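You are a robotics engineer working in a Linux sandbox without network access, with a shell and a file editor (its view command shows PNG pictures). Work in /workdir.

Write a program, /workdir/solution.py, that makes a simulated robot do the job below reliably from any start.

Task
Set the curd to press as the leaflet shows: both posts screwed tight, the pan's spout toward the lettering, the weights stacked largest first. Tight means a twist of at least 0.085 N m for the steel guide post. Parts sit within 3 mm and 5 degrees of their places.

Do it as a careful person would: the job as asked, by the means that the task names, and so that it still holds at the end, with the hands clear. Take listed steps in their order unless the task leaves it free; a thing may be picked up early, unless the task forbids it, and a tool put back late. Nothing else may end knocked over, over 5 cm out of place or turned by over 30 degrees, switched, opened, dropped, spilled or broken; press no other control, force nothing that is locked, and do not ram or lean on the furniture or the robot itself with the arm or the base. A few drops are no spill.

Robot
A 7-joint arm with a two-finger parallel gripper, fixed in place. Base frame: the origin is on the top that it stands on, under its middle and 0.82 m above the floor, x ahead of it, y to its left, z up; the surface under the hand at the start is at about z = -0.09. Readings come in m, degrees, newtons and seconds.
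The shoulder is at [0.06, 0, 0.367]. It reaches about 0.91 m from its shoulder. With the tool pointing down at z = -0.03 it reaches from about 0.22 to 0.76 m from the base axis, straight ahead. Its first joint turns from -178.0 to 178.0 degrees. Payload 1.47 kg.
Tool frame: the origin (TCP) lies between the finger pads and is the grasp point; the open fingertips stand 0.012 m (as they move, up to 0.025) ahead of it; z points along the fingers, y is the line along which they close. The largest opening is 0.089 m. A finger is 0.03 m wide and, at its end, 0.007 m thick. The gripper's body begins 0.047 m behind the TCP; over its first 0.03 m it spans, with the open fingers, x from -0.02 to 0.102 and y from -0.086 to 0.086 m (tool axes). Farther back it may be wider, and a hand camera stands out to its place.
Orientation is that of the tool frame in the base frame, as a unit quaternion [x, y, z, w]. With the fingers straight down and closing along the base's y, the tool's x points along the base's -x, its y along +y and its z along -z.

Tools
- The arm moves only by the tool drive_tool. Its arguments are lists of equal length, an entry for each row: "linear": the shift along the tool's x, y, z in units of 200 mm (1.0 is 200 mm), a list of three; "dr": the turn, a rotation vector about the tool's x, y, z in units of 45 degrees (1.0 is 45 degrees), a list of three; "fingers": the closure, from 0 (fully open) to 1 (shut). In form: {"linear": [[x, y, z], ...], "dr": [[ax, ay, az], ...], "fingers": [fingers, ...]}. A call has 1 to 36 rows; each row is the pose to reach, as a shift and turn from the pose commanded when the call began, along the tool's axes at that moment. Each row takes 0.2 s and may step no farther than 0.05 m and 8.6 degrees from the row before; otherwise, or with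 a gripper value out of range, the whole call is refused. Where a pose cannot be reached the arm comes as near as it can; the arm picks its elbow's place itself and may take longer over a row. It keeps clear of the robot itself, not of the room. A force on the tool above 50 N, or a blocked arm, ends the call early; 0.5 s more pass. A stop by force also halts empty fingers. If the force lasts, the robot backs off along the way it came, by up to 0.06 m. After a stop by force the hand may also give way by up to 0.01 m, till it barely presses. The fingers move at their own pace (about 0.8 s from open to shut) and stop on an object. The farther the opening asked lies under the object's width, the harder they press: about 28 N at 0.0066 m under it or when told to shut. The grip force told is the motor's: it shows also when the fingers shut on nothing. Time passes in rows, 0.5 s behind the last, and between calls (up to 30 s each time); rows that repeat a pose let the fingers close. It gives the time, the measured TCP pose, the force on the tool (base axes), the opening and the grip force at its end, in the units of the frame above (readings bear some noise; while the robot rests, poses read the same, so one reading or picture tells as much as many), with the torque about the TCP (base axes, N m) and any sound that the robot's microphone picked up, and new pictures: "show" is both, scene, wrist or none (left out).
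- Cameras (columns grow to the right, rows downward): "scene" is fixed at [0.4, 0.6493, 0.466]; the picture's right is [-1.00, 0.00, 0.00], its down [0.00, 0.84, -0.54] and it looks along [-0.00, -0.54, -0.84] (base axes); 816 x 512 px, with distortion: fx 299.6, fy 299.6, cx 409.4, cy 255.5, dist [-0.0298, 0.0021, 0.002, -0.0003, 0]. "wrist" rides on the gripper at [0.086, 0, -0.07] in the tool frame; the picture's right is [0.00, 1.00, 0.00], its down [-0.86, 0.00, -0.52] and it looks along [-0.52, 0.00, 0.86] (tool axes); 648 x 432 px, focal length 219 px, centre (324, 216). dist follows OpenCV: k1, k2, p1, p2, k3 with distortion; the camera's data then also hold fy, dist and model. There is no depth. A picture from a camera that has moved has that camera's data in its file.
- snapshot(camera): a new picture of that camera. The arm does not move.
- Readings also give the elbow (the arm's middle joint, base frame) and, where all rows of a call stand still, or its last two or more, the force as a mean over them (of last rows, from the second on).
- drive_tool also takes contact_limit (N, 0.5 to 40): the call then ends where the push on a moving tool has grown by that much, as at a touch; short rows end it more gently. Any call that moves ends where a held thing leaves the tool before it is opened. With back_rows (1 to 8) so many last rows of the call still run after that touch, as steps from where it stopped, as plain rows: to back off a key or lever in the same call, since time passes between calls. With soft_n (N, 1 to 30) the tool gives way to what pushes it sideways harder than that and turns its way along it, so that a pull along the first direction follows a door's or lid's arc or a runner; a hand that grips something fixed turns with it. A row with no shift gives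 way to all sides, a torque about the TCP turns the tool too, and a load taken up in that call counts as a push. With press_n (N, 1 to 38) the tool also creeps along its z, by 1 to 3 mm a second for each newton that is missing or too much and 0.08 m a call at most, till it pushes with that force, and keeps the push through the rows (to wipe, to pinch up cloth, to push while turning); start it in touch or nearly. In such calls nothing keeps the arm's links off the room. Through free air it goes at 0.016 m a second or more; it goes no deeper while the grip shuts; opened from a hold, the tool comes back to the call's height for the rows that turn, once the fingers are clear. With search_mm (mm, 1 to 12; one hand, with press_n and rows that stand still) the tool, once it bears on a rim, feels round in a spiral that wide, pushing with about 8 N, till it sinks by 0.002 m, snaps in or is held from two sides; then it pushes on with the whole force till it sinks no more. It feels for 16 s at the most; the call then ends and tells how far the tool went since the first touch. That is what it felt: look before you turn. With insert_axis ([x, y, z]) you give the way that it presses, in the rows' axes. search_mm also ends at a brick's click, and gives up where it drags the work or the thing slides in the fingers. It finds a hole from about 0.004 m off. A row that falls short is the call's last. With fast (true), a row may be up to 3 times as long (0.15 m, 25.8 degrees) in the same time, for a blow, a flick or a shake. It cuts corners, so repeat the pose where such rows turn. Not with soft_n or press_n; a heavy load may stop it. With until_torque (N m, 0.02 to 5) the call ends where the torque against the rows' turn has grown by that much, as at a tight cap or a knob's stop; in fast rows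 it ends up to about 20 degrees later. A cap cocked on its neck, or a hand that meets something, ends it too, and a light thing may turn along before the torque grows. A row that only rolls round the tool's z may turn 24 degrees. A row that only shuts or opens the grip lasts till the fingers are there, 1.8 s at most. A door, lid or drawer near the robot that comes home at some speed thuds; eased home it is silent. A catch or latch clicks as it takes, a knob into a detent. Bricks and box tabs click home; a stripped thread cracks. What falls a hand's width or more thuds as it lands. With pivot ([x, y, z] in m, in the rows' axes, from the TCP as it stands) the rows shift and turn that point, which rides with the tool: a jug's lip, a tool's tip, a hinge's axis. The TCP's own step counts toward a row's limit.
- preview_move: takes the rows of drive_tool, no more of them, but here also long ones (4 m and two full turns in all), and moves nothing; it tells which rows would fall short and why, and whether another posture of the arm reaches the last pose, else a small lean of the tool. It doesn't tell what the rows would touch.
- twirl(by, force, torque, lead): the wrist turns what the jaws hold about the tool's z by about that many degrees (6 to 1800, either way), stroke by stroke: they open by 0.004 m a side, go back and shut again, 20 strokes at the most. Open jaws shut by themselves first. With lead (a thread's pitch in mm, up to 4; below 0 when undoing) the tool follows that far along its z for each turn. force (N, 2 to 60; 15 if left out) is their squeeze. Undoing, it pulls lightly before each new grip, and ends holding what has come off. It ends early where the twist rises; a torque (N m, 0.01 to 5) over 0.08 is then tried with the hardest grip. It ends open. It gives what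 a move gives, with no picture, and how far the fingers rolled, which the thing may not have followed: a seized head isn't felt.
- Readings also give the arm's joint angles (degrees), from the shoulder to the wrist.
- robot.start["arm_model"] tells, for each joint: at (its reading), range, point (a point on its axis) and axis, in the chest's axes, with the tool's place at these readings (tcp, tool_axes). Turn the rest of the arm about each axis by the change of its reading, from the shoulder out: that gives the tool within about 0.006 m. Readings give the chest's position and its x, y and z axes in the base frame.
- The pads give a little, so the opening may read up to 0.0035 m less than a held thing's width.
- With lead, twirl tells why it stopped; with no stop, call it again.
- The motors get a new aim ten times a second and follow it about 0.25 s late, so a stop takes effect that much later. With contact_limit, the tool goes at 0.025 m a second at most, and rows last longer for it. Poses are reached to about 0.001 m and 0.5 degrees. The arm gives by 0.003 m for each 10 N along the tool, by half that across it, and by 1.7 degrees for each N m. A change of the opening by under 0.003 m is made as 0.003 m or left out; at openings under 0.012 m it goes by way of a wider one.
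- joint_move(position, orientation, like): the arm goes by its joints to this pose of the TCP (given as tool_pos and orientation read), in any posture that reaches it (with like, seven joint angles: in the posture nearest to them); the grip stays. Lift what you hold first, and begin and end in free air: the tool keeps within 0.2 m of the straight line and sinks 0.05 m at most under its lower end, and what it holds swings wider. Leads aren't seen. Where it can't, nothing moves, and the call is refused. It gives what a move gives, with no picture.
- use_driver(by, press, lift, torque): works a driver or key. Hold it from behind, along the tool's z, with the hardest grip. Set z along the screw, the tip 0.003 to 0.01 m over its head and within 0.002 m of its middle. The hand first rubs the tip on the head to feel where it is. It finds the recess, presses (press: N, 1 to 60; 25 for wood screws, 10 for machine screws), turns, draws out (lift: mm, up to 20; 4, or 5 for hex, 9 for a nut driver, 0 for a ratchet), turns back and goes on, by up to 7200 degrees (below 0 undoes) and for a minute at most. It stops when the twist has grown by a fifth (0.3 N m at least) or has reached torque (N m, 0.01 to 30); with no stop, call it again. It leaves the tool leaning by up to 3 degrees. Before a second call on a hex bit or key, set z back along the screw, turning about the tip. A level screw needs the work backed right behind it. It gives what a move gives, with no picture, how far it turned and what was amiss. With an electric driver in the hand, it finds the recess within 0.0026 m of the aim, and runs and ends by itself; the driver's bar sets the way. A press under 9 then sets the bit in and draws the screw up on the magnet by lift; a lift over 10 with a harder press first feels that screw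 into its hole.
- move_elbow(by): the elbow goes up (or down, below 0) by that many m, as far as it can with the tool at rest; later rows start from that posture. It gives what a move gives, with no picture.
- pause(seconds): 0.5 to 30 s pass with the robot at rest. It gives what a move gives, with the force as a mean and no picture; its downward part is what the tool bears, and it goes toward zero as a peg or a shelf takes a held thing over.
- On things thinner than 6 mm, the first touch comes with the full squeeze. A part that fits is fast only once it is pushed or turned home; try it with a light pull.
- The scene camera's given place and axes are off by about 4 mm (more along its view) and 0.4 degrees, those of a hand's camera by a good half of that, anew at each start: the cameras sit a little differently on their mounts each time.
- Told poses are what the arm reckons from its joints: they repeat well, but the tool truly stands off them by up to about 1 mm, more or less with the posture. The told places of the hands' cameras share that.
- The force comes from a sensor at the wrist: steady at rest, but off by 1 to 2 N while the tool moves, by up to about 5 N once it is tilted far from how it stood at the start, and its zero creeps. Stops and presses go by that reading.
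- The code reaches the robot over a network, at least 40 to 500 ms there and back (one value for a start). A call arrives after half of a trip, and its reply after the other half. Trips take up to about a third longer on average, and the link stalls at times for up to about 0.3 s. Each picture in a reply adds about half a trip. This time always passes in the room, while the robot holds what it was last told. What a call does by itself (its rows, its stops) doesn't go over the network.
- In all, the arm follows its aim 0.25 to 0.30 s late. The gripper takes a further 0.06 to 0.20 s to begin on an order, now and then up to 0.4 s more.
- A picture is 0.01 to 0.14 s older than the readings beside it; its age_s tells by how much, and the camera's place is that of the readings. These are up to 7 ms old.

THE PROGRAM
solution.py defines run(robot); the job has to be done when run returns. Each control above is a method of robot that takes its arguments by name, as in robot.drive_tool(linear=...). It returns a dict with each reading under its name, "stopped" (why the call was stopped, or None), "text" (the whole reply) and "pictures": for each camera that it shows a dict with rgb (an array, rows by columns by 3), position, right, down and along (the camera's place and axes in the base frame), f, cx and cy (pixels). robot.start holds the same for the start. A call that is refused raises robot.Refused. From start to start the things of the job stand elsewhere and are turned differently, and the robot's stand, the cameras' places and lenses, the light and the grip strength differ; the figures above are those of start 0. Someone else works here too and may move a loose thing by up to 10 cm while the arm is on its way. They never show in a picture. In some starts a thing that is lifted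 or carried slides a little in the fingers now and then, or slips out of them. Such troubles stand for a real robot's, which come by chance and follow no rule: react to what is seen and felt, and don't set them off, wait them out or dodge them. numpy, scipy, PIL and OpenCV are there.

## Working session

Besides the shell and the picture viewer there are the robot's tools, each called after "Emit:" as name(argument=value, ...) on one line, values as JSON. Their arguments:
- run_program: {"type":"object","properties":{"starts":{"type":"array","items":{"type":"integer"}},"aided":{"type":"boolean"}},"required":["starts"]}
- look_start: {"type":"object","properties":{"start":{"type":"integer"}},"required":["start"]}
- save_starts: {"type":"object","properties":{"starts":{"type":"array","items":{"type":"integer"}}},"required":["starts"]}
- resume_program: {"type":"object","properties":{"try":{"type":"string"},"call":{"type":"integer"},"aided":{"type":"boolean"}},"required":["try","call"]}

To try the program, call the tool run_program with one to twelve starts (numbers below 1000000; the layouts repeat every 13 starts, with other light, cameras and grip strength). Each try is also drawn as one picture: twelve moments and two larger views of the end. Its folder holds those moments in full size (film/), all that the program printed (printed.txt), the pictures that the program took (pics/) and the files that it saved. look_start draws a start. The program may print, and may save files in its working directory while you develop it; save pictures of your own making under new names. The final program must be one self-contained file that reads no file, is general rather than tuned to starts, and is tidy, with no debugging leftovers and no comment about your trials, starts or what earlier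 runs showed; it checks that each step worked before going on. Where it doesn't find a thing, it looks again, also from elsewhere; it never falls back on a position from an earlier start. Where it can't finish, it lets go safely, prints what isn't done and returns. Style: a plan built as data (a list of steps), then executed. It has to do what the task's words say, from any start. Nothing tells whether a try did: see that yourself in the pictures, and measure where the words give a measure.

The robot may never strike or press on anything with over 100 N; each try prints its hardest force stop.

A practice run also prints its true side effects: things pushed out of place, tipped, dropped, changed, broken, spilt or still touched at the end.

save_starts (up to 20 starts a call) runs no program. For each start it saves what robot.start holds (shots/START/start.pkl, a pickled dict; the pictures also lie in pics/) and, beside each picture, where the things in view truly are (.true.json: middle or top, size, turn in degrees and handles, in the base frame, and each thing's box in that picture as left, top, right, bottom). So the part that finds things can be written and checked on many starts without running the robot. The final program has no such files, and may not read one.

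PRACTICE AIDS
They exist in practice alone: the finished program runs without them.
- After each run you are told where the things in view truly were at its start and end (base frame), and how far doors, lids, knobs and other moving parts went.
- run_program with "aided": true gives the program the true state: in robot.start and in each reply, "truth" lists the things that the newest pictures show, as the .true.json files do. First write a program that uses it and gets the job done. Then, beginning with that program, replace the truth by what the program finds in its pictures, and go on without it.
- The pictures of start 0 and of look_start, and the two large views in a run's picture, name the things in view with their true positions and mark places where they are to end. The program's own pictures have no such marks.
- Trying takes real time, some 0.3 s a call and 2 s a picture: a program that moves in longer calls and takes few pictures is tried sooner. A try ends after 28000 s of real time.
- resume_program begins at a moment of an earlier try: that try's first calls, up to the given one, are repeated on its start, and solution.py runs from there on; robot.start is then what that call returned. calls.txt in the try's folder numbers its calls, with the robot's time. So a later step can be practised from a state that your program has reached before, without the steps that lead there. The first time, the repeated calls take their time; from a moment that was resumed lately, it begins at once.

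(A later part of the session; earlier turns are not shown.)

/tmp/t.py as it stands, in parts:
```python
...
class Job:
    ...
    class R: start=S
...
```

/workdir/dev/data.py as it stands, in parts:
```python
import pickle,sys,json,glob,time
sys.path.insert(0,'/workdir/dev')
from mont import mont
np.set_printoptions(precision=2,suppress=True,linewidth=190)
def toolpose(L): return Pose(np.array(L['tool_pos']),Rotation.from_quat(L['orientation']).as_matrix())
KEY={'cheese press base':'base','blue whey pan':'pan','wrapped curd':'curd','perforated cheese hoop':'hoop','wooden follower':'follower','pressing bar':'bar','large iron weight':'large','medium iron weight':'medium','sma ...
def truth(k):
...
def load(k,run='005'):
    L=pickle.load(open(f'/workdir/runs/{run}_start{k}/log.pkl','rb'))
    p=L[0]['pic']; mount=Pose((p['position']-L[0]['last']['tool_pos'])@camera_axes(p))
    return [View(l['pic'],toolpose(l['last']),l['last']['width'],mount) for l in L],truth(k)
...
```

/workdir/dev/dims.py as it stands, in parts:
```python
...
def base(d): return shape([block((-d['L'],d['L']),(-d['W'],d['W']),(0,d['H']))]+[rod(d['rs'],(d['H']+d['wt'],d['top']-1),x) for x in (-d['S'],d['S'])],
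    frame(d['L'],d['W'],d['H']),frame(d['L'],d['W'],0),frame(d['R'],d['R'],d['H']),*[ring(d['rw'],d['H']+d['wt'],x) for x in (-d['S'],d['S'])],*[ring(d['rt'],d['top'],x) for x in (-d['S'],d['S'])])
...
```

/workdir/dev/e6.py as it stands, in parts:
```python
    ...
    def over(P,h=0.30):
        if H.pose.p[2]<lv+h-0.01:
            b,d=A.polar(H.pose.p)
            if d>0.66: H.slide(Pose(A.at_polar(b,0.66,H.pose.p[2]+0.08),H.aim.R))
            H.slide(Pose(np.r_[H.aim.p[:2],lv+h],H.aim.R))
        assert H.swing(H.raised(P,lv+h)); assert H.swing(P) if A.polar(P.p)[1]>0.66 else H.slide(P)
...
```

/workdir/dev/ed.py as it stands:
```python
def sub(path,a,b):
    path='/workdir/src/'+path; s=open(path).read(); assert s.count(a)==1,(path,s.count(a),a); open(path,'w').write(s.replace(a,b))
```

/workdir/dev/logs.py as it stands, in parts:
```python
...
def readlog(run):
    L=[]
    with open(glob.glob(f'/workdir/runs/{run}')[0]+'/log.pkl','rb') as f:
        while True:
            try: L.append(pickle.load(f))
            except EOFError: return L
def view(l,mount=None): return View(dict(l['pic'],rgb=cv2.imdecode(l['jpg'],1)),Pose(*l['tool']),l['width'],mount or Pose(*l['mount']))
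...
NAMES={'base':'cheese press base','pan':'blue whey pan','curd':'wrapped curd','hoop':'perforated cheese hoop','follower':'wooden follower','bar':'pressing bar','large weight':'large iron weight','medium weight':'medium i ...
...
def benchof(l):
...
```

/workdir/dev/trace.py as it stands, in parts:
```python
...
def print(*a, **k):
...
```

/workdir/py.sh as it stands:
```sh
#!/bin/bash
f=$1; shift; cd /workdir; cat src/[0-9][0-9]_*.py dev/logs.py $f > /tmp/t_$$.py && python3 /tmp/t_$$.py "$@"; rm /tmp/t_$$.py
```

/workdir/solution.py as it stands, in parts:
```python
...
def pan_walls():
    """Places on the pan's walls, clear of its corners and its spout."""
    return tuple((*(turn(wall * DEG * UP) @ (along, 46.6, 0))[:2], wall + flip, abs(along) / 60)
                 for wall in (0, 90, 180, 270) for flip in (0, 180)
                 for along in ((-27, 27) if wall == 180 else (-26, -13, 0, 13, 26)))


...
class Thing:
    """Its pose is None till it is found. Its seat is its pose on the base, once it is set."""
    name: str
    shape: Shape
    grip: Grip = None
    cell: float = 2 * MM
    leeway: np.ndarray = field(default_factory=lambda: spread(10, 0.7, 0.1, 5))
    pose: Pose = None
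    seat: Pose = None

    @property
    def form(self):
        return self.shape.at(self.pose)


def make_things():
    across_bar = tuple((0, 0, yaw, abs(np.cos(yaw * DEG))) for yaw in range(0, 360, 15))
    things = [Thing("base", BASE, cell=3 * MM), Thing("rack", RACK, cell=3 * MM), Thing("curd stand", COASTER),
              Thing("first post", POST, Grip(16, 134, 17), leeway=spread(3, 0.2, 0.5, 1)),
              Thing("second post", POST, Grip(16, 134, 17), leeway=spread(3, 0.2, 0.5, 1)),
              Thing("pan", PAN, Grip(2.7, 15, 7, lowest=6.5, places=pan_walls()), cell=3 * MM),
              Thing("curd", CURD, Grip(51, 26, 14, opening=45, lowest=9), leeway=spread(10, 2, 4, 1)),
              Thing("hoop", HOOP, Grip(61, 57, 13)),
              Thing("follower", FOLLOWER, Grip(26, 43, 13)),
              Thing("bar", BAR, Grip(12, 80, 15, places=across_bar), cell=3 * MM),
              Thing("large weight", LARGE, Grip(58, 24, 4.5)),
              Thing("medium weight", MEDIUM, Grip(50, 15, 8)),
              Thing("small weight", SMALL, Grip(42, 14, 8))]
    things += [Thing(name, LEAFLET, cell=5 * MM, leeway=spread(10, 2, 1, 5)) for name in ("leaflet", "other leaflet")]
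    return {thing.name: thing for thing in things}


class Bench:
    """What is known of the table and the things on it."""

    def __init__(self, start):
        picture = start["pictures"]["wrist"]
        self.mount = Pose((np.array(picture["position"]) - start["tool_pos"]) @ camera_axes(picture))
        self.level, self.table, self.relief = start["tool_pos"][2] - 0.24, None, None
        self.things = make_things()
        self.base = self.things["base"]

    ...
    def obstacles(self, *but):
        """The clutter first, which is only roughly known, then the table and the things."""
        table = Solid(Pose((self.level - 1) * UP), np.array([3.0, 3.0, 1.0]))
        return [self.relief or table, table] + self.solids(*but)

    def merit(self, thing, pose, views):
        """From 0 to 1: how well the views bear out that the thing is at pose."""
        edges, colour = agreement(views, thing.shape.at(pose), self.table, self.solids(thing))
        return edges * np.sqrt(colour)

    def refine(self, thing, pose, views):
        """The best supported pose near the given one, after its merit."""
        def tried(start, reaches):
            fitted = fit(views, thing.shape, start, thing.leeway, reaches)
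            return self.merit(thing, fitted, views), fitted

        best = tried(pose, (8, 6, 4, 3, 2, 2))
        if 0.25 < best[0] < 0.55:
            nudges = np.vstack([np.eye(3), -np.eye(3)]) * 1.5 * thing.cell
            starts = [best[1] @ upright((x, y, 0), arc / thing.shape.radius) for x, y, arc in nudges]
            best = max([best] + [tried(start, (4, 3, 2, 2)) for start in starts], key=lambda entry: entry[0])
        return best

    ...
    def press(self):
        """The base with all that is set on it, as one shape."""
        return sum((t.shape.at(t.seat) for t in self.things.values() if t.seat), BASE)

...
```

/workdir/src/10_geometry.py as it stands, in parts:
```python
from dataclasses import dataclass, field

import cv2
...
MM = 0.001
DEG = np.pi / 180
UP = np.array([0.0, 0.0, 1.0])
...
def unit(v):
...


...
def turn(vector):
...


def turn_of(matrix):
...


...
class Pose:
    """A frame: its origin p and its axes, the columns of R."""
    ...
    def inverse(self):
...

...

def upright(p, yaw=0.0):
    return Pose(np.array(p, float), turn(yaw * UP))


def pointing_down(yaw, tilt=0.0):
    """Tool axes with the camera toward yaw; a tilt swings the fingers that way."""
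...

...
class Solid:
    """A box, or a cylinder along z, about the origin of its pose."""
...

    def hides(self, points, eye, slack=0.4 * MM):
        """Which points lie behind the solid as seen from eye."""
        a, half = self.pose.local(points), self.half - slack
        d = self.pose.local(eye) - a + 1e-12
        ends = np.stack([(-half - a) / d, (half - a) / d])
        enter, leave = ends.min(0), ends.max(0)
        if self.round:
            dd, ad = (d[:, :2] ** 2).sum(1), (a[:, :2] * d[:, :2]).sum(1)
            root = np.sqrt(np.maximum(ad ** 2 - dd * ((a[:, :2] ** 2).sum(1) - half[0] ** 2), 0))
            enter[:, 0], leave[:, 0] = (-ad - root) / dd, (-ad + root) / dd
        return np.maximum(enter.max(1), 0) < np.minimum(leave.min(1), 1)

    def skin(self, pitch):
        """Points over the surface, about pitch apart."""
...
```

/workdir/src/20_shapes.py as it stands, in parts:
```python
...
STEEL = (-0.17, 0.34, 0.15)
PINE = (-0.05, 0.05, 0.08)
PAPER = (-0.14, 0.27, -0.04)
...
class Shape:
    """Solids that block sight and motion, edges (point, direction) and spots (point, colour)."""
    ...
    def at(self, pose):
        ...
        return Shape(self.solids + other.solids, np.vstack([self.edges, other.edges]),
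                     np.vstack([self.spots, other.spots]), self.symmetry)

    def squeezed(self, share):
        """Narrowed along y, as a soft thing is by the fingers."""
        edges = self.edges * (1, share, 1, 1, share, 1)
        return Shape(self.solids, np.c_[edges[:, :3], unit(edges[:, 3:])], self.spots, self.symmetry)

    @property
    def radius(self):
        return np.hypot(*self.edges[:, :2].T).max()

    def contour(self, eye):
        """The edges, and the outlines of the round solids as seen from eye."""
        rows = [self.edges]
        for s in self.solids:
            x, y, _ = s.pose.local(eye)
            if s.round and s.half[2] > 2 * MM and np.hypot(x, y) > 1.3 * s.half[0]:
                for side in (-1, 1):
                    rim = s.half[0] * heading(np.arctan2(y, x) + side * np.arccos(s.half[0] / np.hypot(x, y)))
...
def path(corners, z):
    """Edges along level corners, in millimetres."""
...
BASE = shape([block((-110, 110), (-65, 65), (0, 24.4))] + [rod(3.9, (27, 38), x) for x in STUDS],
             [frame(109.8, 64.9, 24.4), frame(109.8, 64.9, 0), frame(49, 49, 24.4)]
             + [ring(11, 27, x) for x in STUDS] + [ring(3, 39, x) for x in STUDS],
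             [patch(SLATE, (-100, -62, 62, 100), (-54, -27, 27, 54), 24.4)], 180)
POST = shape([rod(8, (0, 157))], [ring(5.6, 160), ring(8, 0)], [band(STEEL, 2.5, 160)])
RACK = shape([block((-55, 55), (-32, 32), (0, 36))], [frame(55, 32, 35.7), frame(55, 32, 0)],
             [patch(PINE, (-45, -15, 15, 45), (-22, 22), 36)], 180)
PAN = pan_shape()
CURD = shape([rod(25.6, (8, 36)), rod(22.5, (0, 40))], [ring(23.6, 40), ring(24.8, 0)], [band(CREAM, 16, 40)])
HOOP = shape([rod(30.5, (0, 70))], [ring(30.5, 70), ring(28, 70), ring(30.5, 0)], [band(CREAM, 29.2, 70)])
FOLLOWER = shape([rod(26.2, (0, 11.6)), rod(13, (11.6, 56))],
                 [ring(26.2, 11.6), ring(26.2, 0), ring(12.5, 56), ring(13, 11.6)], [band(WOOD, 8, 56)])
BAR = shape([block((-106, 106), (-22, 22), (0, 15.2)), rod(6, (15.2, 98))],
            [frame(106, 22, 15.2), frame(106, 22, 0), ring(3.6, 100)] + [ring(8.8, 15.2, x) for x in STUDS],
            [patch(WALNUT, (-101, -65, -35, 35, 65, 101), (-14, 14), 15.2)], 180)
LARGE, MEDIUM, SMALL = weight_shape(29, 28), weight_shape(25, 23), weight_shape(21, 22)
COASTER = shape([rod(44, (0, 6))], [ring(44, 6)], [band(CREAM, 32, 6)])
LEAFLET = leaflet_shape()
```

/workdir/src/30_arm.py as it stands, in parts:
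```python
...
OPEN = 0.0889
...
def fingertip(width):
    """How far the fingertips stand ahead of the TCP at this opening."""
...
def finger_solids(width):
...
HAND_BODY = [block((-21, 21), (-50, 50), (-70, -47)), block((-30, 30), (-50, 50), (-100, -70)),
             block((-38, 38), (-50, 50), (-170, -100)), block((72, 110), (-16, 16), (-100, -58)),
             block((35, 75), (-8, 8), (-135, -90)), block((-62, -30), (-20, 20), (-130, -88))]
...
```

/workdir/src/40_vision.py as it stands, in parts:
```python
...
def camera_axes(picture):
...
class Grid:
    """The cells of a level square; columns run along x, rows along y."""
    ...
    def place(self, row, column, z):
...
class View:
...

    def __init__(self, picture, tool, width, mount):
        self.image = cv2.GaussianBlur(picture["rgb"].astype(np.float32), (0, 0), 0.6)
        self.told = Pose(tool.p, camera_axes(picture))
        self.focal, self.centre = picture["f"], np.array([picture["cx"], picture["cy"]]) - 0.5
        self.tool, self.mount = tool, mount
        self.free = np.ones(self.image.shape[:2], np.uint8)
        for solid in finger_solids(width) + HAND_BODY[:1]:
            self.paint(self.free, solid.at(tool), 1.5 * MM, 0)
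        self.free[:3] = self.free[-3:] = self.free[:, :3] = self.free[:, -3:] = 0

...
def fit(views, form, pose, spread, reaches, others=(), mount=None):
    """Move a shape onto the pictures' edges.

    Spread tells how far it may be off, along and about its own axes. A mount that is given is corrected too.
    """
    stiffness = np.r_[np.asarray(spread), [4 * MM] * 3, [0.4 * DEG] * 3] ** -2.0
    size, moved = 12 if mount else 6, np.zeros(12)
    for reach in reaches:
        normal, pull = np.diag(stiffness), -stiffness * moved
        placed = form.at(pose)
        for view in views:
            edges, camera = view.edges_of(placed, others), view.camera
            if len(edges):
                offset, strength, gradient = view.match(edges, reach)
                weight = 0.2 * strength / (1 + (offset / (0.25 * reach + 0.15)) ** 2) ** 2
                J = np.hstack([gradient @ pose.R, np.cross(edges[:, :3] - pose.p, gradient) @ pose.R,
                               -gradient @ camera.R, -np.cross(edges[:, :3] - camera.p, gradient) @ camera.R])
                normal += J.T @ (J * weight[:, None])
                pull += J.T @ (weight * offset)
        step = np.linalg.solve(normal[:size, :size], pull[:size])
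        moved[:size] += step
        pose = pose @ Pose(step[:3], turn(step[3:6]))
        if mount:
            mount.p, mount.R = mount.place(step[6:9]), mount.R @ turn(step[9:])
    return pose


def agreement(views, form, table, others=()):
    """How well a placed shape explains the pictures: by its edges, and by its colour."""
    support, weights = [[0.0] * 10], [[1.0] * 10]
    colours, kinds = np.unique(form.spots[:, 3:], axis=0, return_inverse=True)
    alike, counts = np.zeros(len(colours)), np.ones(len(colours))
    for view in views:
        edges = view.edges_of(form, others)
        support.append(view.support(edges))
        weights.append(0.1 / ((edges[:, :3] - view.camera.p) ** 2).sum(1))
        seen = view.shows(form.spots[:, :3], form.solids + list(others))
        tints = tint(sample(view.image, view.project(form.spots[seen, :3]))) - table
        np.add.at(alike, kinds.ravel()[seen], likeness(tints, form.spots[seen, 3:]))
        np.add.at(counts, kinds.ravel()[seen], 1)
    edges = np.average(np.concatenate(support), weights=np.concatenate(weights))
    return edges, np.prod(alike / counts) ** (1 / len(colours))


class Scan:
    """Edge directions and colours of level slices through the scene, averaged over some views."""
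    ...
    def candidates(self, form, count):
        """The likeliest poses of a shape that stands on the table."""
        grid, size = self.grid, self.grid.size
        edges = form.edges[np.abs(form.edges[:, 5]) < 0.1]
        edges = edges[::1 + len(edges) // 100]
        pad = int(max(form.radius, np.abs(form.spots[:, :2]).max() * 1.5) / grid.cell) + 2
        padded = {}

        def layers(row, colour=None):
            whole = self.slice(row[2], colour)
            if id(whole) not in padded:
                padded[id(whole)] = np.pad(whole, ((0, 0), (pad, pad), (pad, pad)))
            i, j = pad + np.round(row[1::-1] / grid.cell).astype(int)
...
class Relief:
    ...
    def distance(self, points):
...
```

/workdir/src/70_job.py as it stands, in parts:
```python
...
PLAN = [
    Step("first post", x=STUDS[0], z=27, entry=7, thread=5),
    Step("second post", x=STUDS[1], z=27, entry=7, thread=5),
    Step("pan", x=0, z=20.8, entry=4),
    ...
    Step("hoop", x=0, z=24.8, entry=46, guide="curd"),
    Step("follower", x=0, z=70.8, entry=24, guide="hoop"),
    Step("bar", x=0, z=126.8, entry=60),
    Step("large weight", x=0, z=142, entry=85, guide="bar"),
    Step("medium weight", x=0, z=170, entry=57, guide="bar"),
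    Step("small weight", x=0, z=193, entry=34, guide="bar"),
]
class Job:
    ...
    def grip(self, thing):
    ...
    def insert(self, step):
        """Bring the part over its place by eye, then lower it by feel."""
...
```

```bash
cd /workdir && cp -r src /tmp/src_012 && python3 - <<'EOF'
import sys; sys.path.insert(0,'/workdir/dev')
from ed import sub
sub('10_geometry.py','from dataclasses import dataclass, field\n','import re\nfrom dataclasses import dataclass, field\n')
sub('10_geometry.py','''def upright(p''','''def close(a, b, distance, angle):
    """Whether two poses differ by less than so many millimetres and degrees."""
    return np.linalg.norm(a.p - b.p) < distance * MM and np.linalg.norm(turn_of(a.R.T @ b.R)) < angle * DEG


def upright(p''')
sub('10_geometry.py','''    def hides(self, points, eye, slack=0.4 * MM):''','''    def hides(self, points, eye, slack=0.4 * MM):''')
sub('20_shapes.py','''    @property
    def radius(self):
        return np.hypot(*self.edges[:, :2].T).max()
''','''    def from_above(self, colour):
        """Only what shows from high over it, in one colour."""
        eye = self.middle + UP
        edges, spots = (rows[~np.any([s.hides(rows[:, :3], eye) for s in self.solids], axis=0)]
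                        for rows in (self.contour(eye), self.solids[0].skin(10 * MM)))
        spots = spots[np.argsort(np.hypot(*(spots - self.middle)[:, :2].T) - 8 * spots[:, 2])[:12]]
        return Shape(self.solids, edges, np.c_[spots, np.tile(colour, (len(spots), 1))], 2 * np.pi)

    @property
    def radius(self):
        return np.hypot(*self.edges[:, :2].T).max()

    @property
    def middle(self):
        return (self.edges[:, :3].min(0) + self.edges[:, :3].max(0)) / 2
''')
sub('40_vision.py','''def agreement(''','''def explore(views, form, pose, spread, judge, rounds, others=()):
    """Fit a shape from many starts about pose, closing in on the best. Returns the judge's mark and that pose."""
    draw, found = np.random.default_rng(0), []
    for k, count in enumerate(rounds):
        centres = [entry[1] for entry in found[:3]] or [pose]
        for n in range(count):
            offset = spread * draw.uniform(-2, 2, 6) * (draw.random(6) < 0.55) * 0.45 ** k
            start = centres[n % len(centres)] @ Pose(offset[:3], turn(offset[3:]))
            fitted = fit(views, form, start, 0.4 * spread, (8, 5, 3, 2), others)
            found.append((judge(fitted), fitted))
        found.sort(key=mark, reverse=True)
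    return found[0]


def mark(entry):
    return entry[0]


def agreement(''')
sub('40_vision.py','''    def __init__(self, picture, tool, width, mount):''','''    def __init__(self, picture, tool, width, mount, load=()):''')
sub('40_vision.py','''finger_solids(width) + HAND_BODY[:1]:''','''finger_solids(width) + HAND_BODY[:1] + list(load):''')
sub('40_vision.py','''        edges = form.edges[np.abs(form.edges[:, 5]) < 0.1]
''','''        edges = form.edges[np.abs(form.edges[:, 5]) < 0.45]
''')
EOF
cat > src/50_bench.py <<'EOF'


# ---------------------------------------------------------------- the things and where they are

def spread(level, up, lean, yaw):
    """How far a thing may be off, in millimetres and degrees."""
    return np.r_[np.array([level, level, up]) * MM, np.array([lean, lean, yaw]) * DEG]


ON_TABLE, ANYHOW = spread(10, 0.7, 0.1, 5), spread(10, 5, 6, 6)
# In the fingers: along the pads, across them and up, then about these three.
HELD = np.array([1.5 * MM, 0.6 * MM, 0.7 * MM, 0.4 * DEG, 1.2 * DEG, 1.5 * DEG])
SLID = np.array([2.5 * MM, 0.6 * MM, 11 * MM, 0.6 * DEG, 11 * DEG, 4 * DEG])
SEEN = 0.42


@dataclass
class Grip:
    """How a part is taken, in millimetres in its own frame.

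    The fingers close on it at height, or at balance if it has fallen over. Their tips pass that point by depth, but
    stay above lowest. A soft part is held at a set opening.
    """
    width: float
    height: float
    depth: float
    lowest: float = 3.0
    balance: float = None
    opening: float = 0.0
    places: tuple = tuple((0, 0, yaw, 0.0) for yaw in range(0, 360, 15))

    @property
    def approach(self):
        return min(OPEN, (self.width + 21) * MM)

    def grasps(self, tilt, pose, level):
        """Tool poses in the frame of a part at pose, at this tilt to it and clear of the table, with their costs."""
        height = self.balance if self.balance and pose.lean > 45 * DEG else self.height
        depth = min(self.depth, (height - self.lowest - 15 * abs(np.sin(tilt))) / np.cos(tilt)) * MM
        for x, y, yaw, cost in self.places if depth > 0 else ():
            grasp = Pose(np.array([x, y, height]) * MM, pointing_down(yaw * DEG, tilt))
            sideways, across, down = -(pose @ grasp).R[2]
            if down > 0.55 and abs(across) < 0.25:
                room = (pose.place(grasp.p)[2] - level - 2.2 * MM - 15 * MM * abs(sideways)) / down
                back = fingertip(self.width * MM) - min(depth, room)
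                yield grasp @ Pose(-back * UP), cost + 15 * abs(across) + max(abs(tilt), np.arccos(min(down, 1))) / (5 * DEG)


def pan_walls():
    """Places on the pan's walls, clear of its corners and its spout."""
    return tuple((*(turn(wall * DEG * UP) @ (along, 46.6, 0))[:2], wall + flip, abs(along) / 10)
                 for wall in (0, 90, 180, 270) for flip in (0, 180)
                 for along in ((-27, 27) if wall == 180 else (-26, -13, 0, 13, 26)))


@dataclass(eq=False)
class Thing:
    """Its pose is None till it is found. Its seat is its pose on the base, once it is set.

    Toppled is the angle by which it lies when it has fallen over; lost is where it left the fingers.
    """
    name: str
    shape: Shape
    grip: Grip = None
    cell: float = 2 * MM
    toppled: float = None
    leeway: np.ndarray = field(default_factory=ON_TABLE.copy)
    pose: Pose = None
    seat: Pose = None
    lost: np.ndarray = None

    @property
    def form(self):
        return self.shape.at(self.pose)

    @property
    def flank(self):
        return MIRROR if self.shape is POST else self.shape.spots[0, 3:]

    def rests(self):
        """The ways it may come to rest, as poses over a level surface's origin."""
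        rests = [Pose(np.zeros(3))]
        if self.toppled:
            lying = self.shape.at(Pose(np.zeros(3), turn([self.toppled * DEG, 0, 0])))
            rests.append(Pose(-np.r_[lying.middle[:2], lying.edges[:, 2].min()], turn([self.toppled * DEG, 0, 0])))
        return rests

    def like(self, other):
        """Of the poses in which it would look the same, the one nearest to other."""
        yaw, symmetry = (self.pose.inverse() @ other).yaw, self.shape.symmetry
        return self.pose @ upright(np.zeros(3), round(yaw / symmetry) * symmetry if symmetry else yaw)


def make_things():
    across_bar = tuple((0, 0, yaw, abs(np.cos(yaw * DEG))) for yaw in range(0, 360, 15))
    things = [Thing("base", BASE, cell=3 * MM), Thing("rack", RACK, cell=3 * MM), Thing("curd stand", COASTER),
              Thing("pan", PAN, Grip(2.7, 15, 7, lowest=6.5, places=pan_walls()), cell=3 * MM),
              Thing("curd", CURD, Grip(51, 26, 14, lowest=9, opening=45), toppled=90, leeway=spread(10, 2, 4, 1)),
              Thing("hoop", HOOP, Grip(61, 57, 13), toppled=90),
              Thing("follower", FOLLOWER, Grip(26, 43, 13, lowest=14), toppled=106.5),
              Thing("bar", BAR, Grip(12, 80, 15, lowest=18, balance=50, places=across_bar), cell=3 * MM, toppled=101),
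              Thing("large weight", LARGE, Grip(58, 24, 4.5), toppled=90),
              Thing("medium weight", MEDIUM, Grip(50, 15, 8), toppled=90),
              Thing("small weight", SMALL, Grip(42, 14, 8), toppled=90)]
    things += [Thing(name, POST, Grip(16, 134, 17, balance=90), toppled=90, leeway=spread(3, 0.2, 0.5, 1))
               for name in ("first post", "second post")]
    things += [Thing(name, LEAFLET, cell=5 * MM, leeway=spread(10, 2, 1, 5)) for name in ("leaflet", "other leaflet")]
    return {thing.name: thing for thing in things}


class Bench:
    """What is known of the table and the things on it."""

    def __init__(self, start):
        picture = start["pictures"]["wrist"]
        self.mount = Pose((np.array(picture["position"]) - start["tool_pos"]) @ camera_axes(picture))
        self.level, self.table, self.relief = start["tool_pos"][2] - 0.24, None, None
        self.things = make_things()
        self.base = self.things["base"]

    def solids(self, *but):
        there = [t for t in self.things.values() if t.pose and t.lost is None and t not in but]
        return [solid.at(t.pose) for t in there for solid in t.shape.solids]

    def obstacles(self, *but):
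        """The clutter first, which is only roughly known, then the table and the things."""
        table = Solid(Pose((self.level - 1) * UP), np.array([3.0, 3.0, 1.0]))
        return [self.relief or table, table] + self.solids(*but)

    def merit(self, thing, pose, views):
        """From 0 to 1: how well the views bear out that the thing is at pose."""
        form = thing.shape.at(pose)
        if pose.lean > 45 * DEG:
            form.spots = form.from_above(thing.flank).spots
        edges, colour = agreement(views, form, self.table, self.solids(thing))
        return edges * np.sqrt(colour)

    def refine(self, thing, pose, views, leeway):
        """The best supported pose near the given one, after its merit."""
        frame = Pose(pose.place(thing.shape.middle))
        inside = frame.inverse() @ pose
        form, others = thing.shape.at(inside), self.solids(thing)

        def judge(fitted):
            return self.merit(thing, fitted @ inside, views)

        frame = fit(views, form, frame, leeway, (8, 6, 4, 3, 2, 2), others)
        best = judge(frame), frame
        if 0.22 < best[0] < 0.55:
            near = np.minimum(leeway, 1.5 * thing.cell / np.repeat([1, form.radius], 3))
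            tries = (24, 12, 6) if leeway is ANYHOW else (8,)
            best = max(best, explore(views, form, frame, leeway if leeway is ANYHOW else near, judge, tries, others), key=mark)
        return best[0], best[1] @ inside

    def taken(self, thing, pose):
        """Whether a pose on the table clashes with another thing."""
        form = thing.shape.at(pose)
        points = np.vstack([s.skin(0.03) for s in form.solids] + [s.pose.p for s in form.solids])
        return form.edges[:, 2].min() < self.level + 15 * MM and any(
            other.distance(points).min() < -5 * MM or any(s.distance(other.pose.p) < -5 * MM for s in form.solids)
            for other in self.solids(thing))

    def search(self, things, views, centre, half, least=SEEN):
        """Look for things that stand on the table about centre, the best supported first. Returns those not found."""
        scans, fits, found = {}, {}, []
        for thing in things:
            if thing.cell not in scans:
                scans[thing.cell] = Scan(views, Grid(centre, half, thing.cell), self.level, self.table)
            if id(thing.shape) not in fits:
                starts = scans[thing.cell].candidates(thing.shape, 25 if thing.shape is LEAFLET else 4)
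                fits[id(thing.shape)] = [self.refine(thing, pose, views, thing.leeway)
                                         for pose in starts + [thing.pose] if pose]
            found += [(merit, thing, pose) for merit, pose in fits[id(thing.shape)]]
        missing = list(things)
        for merit, thing, pose in sorted(found, key=mark, reverse=True):
            if thing in missing and merit > least and not self.taken(thing, pose):
                thing.pose = pose
                missing.remove(thing)
        return missing

    def seek(self, thing, views, centre, half):
        """Look for a part that may have fallen over, or onto something. Tells whether it was found."""
        starts = [thing.pose]
        for middle, extent, height in ((centre, half, 0), (self.base.pose.p, 0.11, 24.4 * MM)):
            scan = Scan(views, Grid(middle, extent, max(thing.cell, extent / 200)), self.level + height, self.table)
            for rest in thing.rests():
                form = thing.shape.at(rest).from_above(thing.flank) if rest.lean else thing.shape
                starts += [pose @ rest for pose in scan.candidates(form, 2 if height else 5)]
        found = [self.refine(thing, pose, views, ON_TABLE) + (ON_TABLE,) for pose in starts]
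        found.sort(key=mark, reverse=True)
        if found[0][0] < 0.6:
            loose = [self.refine(thing, pose, views, ANYHOW) for _, pose, _ in found[:4]]
            found += [(merit - 0.08, pose, ANYHOW) for merit, pose in loose]
        merit, pose, leeway = max((entry for entry in found if not self.taken(thing, entry[1])), key=mark, default=(0,) * 3)
        if merit > SEEN - 0.06:
            thing.pose, thing.leeway, thing.lost = pose, leeway, None
        return merit > SEEN - 0.06

    def in_fingers(self, thing, hold, view, width):
        """How well the view shows a held part, and its pose in the tool's frame."""
        across = view.tool.R[:, 1]
        along = unit(np.cross(across, UP))
        pads = Pose(view.tool.place((fingertip(width) - 0.01) * UP), np.c_[along, across, np.cross(along, across)])
        inside = pads.inverse() @ view.tool @ hold
        form = thing.shape.at(inside).squeezed((thing.grip.opening or thing.grip.width) / thing.grip.width)

        def judge(fitted):
            moved = pads.inverse() @ fitted
            doubt = 0.02 * np.abs(np.r_[moved.p, turn_of(moved.R)] / SLID).sum()
            return agreement([view], form.at(fitted), self.table)[0] - doubt

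        fitted = fit([view], form, pads, HELD, (6, 4, 3, 2, 2))
        best = judge(fitted), fitted
        if best[0] < 0.7:
            slid = explore([view], form, pads @ Pose(-0.011 * UP), SLID, judge, (90, 30, 12))
            best = slid if slid[0] > best[0] + 0.08 else best
        return best[0], view.tool.inverse() @ best[1] @ inside

    def press(self):
        """The base with all that is set on it, as one shape."""
        return sum((t.shape.at(t.seat) for t in self.things.values() if t.seat), BASE)

    def follow_press(self, views, starts, hidden_by=()):
        """The base's pose as the views have it near one of the starts, or None. The parts on it follow."""
        shape = self.press()
        poses = [fit(views, shape, start, spread(3, 0.7, 0.1, 1), (8, 6, 4, 3, 2, 2), hidden_by) for start in starts]
        edges, pose = max(((agreement(views, shape.at(p), self.table, hidden_by)[0], p) for p in poses), key=mark)
        if edges < 0.5:
            return None
        self.base.pose = upright(np.r_[pose.p[:2], self.level], pose.yaw)
        for thing in self.things.values():
            if thing.seat:
                thing.pose = self.base.pose @ thing.seat
        return pose
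EOF
python3 - <<'EOF'
import sys; sys.path.insert(0,'/workdir/dev')
from ed import sub
sub('20_shapes.py','PINE = (','MIRROR = (-0.07, 0.15, -0.15)\nPINE = (')
EOF
cat > /tmp/t_hold.py <<'EOF'
import collections
S=collections.defaultdict(list)
for run in sys.argv[1:]:
    L=readlog(run)
    for i,l in enumerate(L):
        if l['held'] and 'regard' in l['where']:
            B=benchof(l); v=view(l); th=B.things[l['held']]; hold=Pose(*l['hold']); t0=time.time()
            e,h=B.in_fingers(th,hold,v,l['width']); P=v.tool@h
            c=[t for t in l['truth'] if t['name']==NAMES[th.name]]
            if not c: continue
            mid=P.place([0,-0.013 if th.name=='pan' else 0,th.shape.edges[:,2].max()/2]); t=min(c,key=lambda t:np.linalg.norm(mid-t['centre']))
            err=(mid-t['centre'])/MM; S[th.name.split()[-1]].append(e)
            if np.abs(err).max()>2 or abs(P.lean/DEG-t['tilt'])>2 or not close(h,hold,2,2): print(run,i,th.name,'%.2f'%e,'moved',(h.p-hold.p)/MM,'err',err,'lean %.1f/%d'%(P.lean/DEG,t['tilt']),'%.1fs'%(time.time()-t0))
for n in S: print(n,np.percentile(S[n],[0,10,50,100]))
EOF
cp /tmp/t_hold.py dev/
./py.sh dev/t_hold.py 012_start15 012_start22 012_start23 012_start25 012_start19 012_start20 012_start24
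```

```text
012_start15 45 hoop 0.84 moved [1.13 0.   7.6 ] err [ 0.53  0.2  -1.13] lean 1.7/0 0.5s
012_start15 57 bar 0.75 moved [ 0.66 -0.17  7.39] err [-0.47  0.09 -0.19] lean 0.5/0 0.9s
012_start15 58 bar 0.74 moved [ 0.69 -0.17  7.25] err [-0.   -0.29  0.04] lean 0.4/0 0.9s
012_start15 59 bar 0.74 moved [ 0.71 -0.16  7.26] err [-0.49 -0.39  0.04] lean 0.4/0 0.9s
012_start15 60 bar 0.73 moved [ 0.7  -0.17  7.33] err [-0.05 -0.87  0.16] lean 0.5/0 0.9s
012_start15 61 bar 0.73 moved [ 0.66 -0.15  7.31] err [-0.53 -0.43  0.48] lean 0.4/0 0.9s
012_start22 22 second post 0.76 moved [-3.21 -0.26 30.38] err [-0.82 -1.55 -0.67] lean 1.1/0 0.5s
012_start23 35 curd 0.61 moved [ 0.57 -0.   12.05] err [0.11 0.01 0.23] lean 0.6/1 0.6s
012_start23 36 curd 0.62 moved [ 0.58 -0.01 12.04] err [-0.4   0.01 -0.16] lean 0.6/1 0.5s
012_start23 37 curd 0.62 moved [ 0.56 -0.01 12.05] err [-0.1   0.21 -0.28] lean 0.6/1 0.6s
012_start23 38 curd 0.60 moved [ 0.57 -0.01 12.06] err [-0.4   0.01  0.62] lean 0.6/1 0.6s
012_start23 39 curd 0.61 moved [ 0.56 -0.01 12.06] err [-0.61 -0.09  0.52] lean 0.6/1 0.5s
012_start25 16 first post 0.75 moved [ 0.8   0.53 -0.28] err [-2.28 -0.18 -1.75] lean 0.6/0 0.0s
012_start25 23 second post 0.76 moved [-0.88 -0.12 -0.07] err [-2.44 -0.74 -0.73] lean 0.4/1 0.0s
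012_start25 29 pan 0.88 moved [-10.72   0.     9.49] err [-0.86  0.45 -0.59] lean 16.6/17 1.5s
012_start25 30 pan 0.85 moved [-2.   -0.08  2.46] err [-0.59  1.72 -1.43] lean 11.3/13 1.5s
012_start25 31 pan 0.87 moved [-1.71 -0.08  1.93] err [-0.14  1.04 -1.43] lean 9.9/12 1.3s
012_start25 32 pan 0.86 moved [-1.7   0.03  1.59] err [-0.41  1.17 -0.91] lean 10.6/11 1.4s
012_start25 33 pan 0.86 moved [-1.57  0.05  1.53] err [ 0.1   0.5  -0.11] lean 10.7/11 1.5s
012_start25 34 pan 0.86 moved [-1.54  0.1   1.27] err [-0.09  0.58 -0.33] lean 10.0/10 1.4s
012_start25 53 hoop 0.82 moved [-0.11  0.22  6.56] err [-0.95  1.44 -2.75] lean 1.2/0 0.6s
012_start25 78 medium weight 0.58 moved [-1.02 -0.    1.13] err [-2.32  0.02 -2.72] lean 2.4/0 0.5s
012_start25 83 small weight 0.59 moved [-1.08  0.01  1.04] err [-1.25 -0.54 -1.44] lean 2.4/0 0.4s
012_start19 30 pan 0.76 moved [-0.81 -0.64  6.53] err [-0.11  1.29 -1.45] lean 1.0/1 1.3s
012_start19 46 curd 0.79 moved [ 0.23 -0.02  4.63] err [-0.37  0.28 -1.28] lean 0.2/0 0.6s
012_start19 76 medium weight 0.64 moved [-0.5  -0.01  1.91] err [-1.38 -0.08 -2.2 ] lean 0.8/0 0.5s
012_start20 53 bar 0.82 moved [-1.42  0.21  2.92] err [-0.45 -0.75  0.96] lean 0.7/1 0.8s
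012_start20 54 bar 0.82 moved [-1.21  0.46  2.19] err [ 0.05 -0.27  0.3 ] lean 0.8/1 0.8s
012_start20 60 large weight 0.72 moved [-1.02 -0.01  1.28] err [-0.79 -0.85 -2.03] lean 1.7/0 0.5s
012_start20 75 small weight 0.62 moved [-1.35 -0.04  1.4 ] err [-1.16 -1.75 -1.77] lean 2.0/0 0.5s
012_start24 64 large weight 0.74 moved [-0.05  0.02  0.07] err [-0.95 -0.32 -2.26] lean 0.3/1 0.0s
post [0.58 0.6  0.69 0.8 ]
pan [0.7  0.76 0.86 0.9 ]
curd [0.6  0.61 0.71 0.81]
hoop [0.79 0.82 0.84 0.89]
follower [0.57 0.65 0.7  0.79]
bar [0.73 0.74 0.82 0.87]
weight [0.52 0.59 0.68 0.82]
```

```bash
cd /workdir && wc -l src/* && diff -q src /tmp/src_012
```

```text
  138 src/10_geometry.py
  148 src/20_shapes.py
   86 src/30_arm.py
  301 src/40_vision.py
  234 src/50_bench.py
  152 src/60_hand.py
  412 src/70_job.py
 1471 total
Files src/10_geometry.py and /tmp/src_012/10_geometry.py differ
Files src/20_shapes.py and /tmp/src_012/20_shapes.py differ
Files src/40_vision.py and /tmp/src_012/40_vision.py differ
Files src/50_bench.py and /tmp/src_012/50_bench.py differ
```

```bash
cd /workdir && ls -la . src dev && wc -l src/* && cat build.sh py.sh
```

```text
.:
total 116
drwxr-xr-x  8 agent agent  4096 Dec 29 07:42 .
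drwxr-xr-x 22 root  root   4096 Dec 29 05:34 ..
-rwxr-xr-x  1 agent agent   172 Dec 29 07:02 build.sh
drwxr-xr-x  2 agent agent  4096 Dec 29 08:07 dev
drwxr-xr-x  2 agent agent  4096 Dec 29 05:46 pics
-rwxr-xr-x  1 agent agent   138 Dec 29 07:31 py.sh
drwxr-xr-x 37 agent agent  4096 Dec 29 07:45 runs
drwxr-xr-x 28 agent agent  4096 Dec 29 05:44 shots
-rw-r--r--  1 agent agent 69620 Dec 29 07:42 solution.py
drwxr-xr-x  2 agent agent  4096 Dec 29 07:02 src
drwxr-xr-x  3 agent agent  4096 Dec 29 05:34 start0

dev:
total 112
drwxr-xr-x 2 agent agent 4096 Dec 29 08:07 .
drwxr-xr-x 8 agent agent 4096 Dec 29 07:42 ..
-rw-r--r-- 1 agent agent 3802 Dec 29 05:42 base.py
-rw-r--r-- 1 agent agent 1299 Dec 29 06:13 col.py
-rw-r--r-- 1 agent agent  672 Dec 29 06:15 common.py
-rwxr-xr-x 1 agent agent  259 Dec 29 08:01 ctx.sh
-rw-r--r-- 1 agent agent 1875 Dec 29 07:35 data.py
-rw-r--r-- 1 agent agent 7219 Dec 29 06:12 dims.py
-rw-r--r-- 1 agent agent 1197 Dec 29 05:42 e1.py
-rw-r--r-- 1 agent agent  770 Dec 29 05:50 e2.py
-rw-r--r-- 1 agent agent 1045 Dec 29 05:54 e3.py
-rw-r--r-- 1 agent agent 1365 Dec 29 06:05 e4.py
-rw-r--r-- 1 agent agent 2018 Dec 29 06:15 e5.py
-rw-r--r-- 1 agent agent 2653 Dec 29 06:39 e6.py
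-rw-r--r-- 1 agent agent  150 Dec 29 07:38 ed.py
-rw-r--r-- 1 agent agent 2077 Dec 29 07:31 logs.py
-rw-r--r-- 1 agent agent  504 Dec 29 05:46 mont.py
-rw-r--r-- 1 agent agent 1621 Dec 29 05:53 ov.py
-rw-r--r-- 1 agent agent  711 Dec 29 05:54 t_arm.py
-rw-r--r-- 1 agent agent 1665 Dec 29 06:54 t_det.py
-rw-r--r-- 1 agent agent  922 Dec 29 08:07 t_hold.py
-rw-r--r-- 1 agent agent  715 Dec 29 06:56 t_leaf.py
-rw-r--r-- 1 agent agent 1986 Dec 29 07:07 t_plan.py
-rw-r--r-- 1 agent agent 5253 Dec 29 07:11 trace.py
-rw-r--r-- 1 agent agent  664 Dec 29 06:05 truthbench.py
-rw-r--r-- 1 agent agent 1471 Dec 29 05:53 vis.py

src:
total 88
drwxr-xr-x 2 agent agent  4096 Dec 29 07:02 .
drwxr-xr-x 8 agent agent  4096 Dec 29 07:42 ..
-rw-r--r-- 1 agent agent  4287 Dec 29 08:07 10_geometry.py
-rw-r--r-- 1 agent agent  7044 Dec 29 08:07 20_shapes.py
-rw-r--r-- 1 agent agent  4273 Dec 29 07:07 30_arm.py
-rw-r--r-- 1 agent agent 15413 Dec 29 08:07 40_vision.py
-rw-r--r-- 1 agent agent 11828 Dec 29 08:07 50_bench.py
-rw-r--r-- 1 agent agent  7774 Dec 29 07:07 60_hand.py
-rw-r--r-- 1 agent agent 20133 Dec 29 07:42 70_job.py
  138 src/10_geometry.py
  148 src/20_shapes.py
   86 src/30_arm.py
  301 src/40_vision.py
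  234 src/50_bench.py
  152 src/60_hand.py
  412 src/70_job.py
 1471 total
#!/bin/bash
cd /workdir; cat src/[0-9][0-9]_*.py > solution.py
for f in "$@"; do cat dev/$f.py >> solution.py; done
python3 -m py_compile solution.py && rm -rf __pycache__
#!/bin/bash
f=$1; shift; cd /workdir; cat src/[0-9][0-9]_*.py dev/logs.py $f > /tmp/t_$$.py && python3 /tmp/t_$$.py "$@"; rm /tmp/t_$$.py
```

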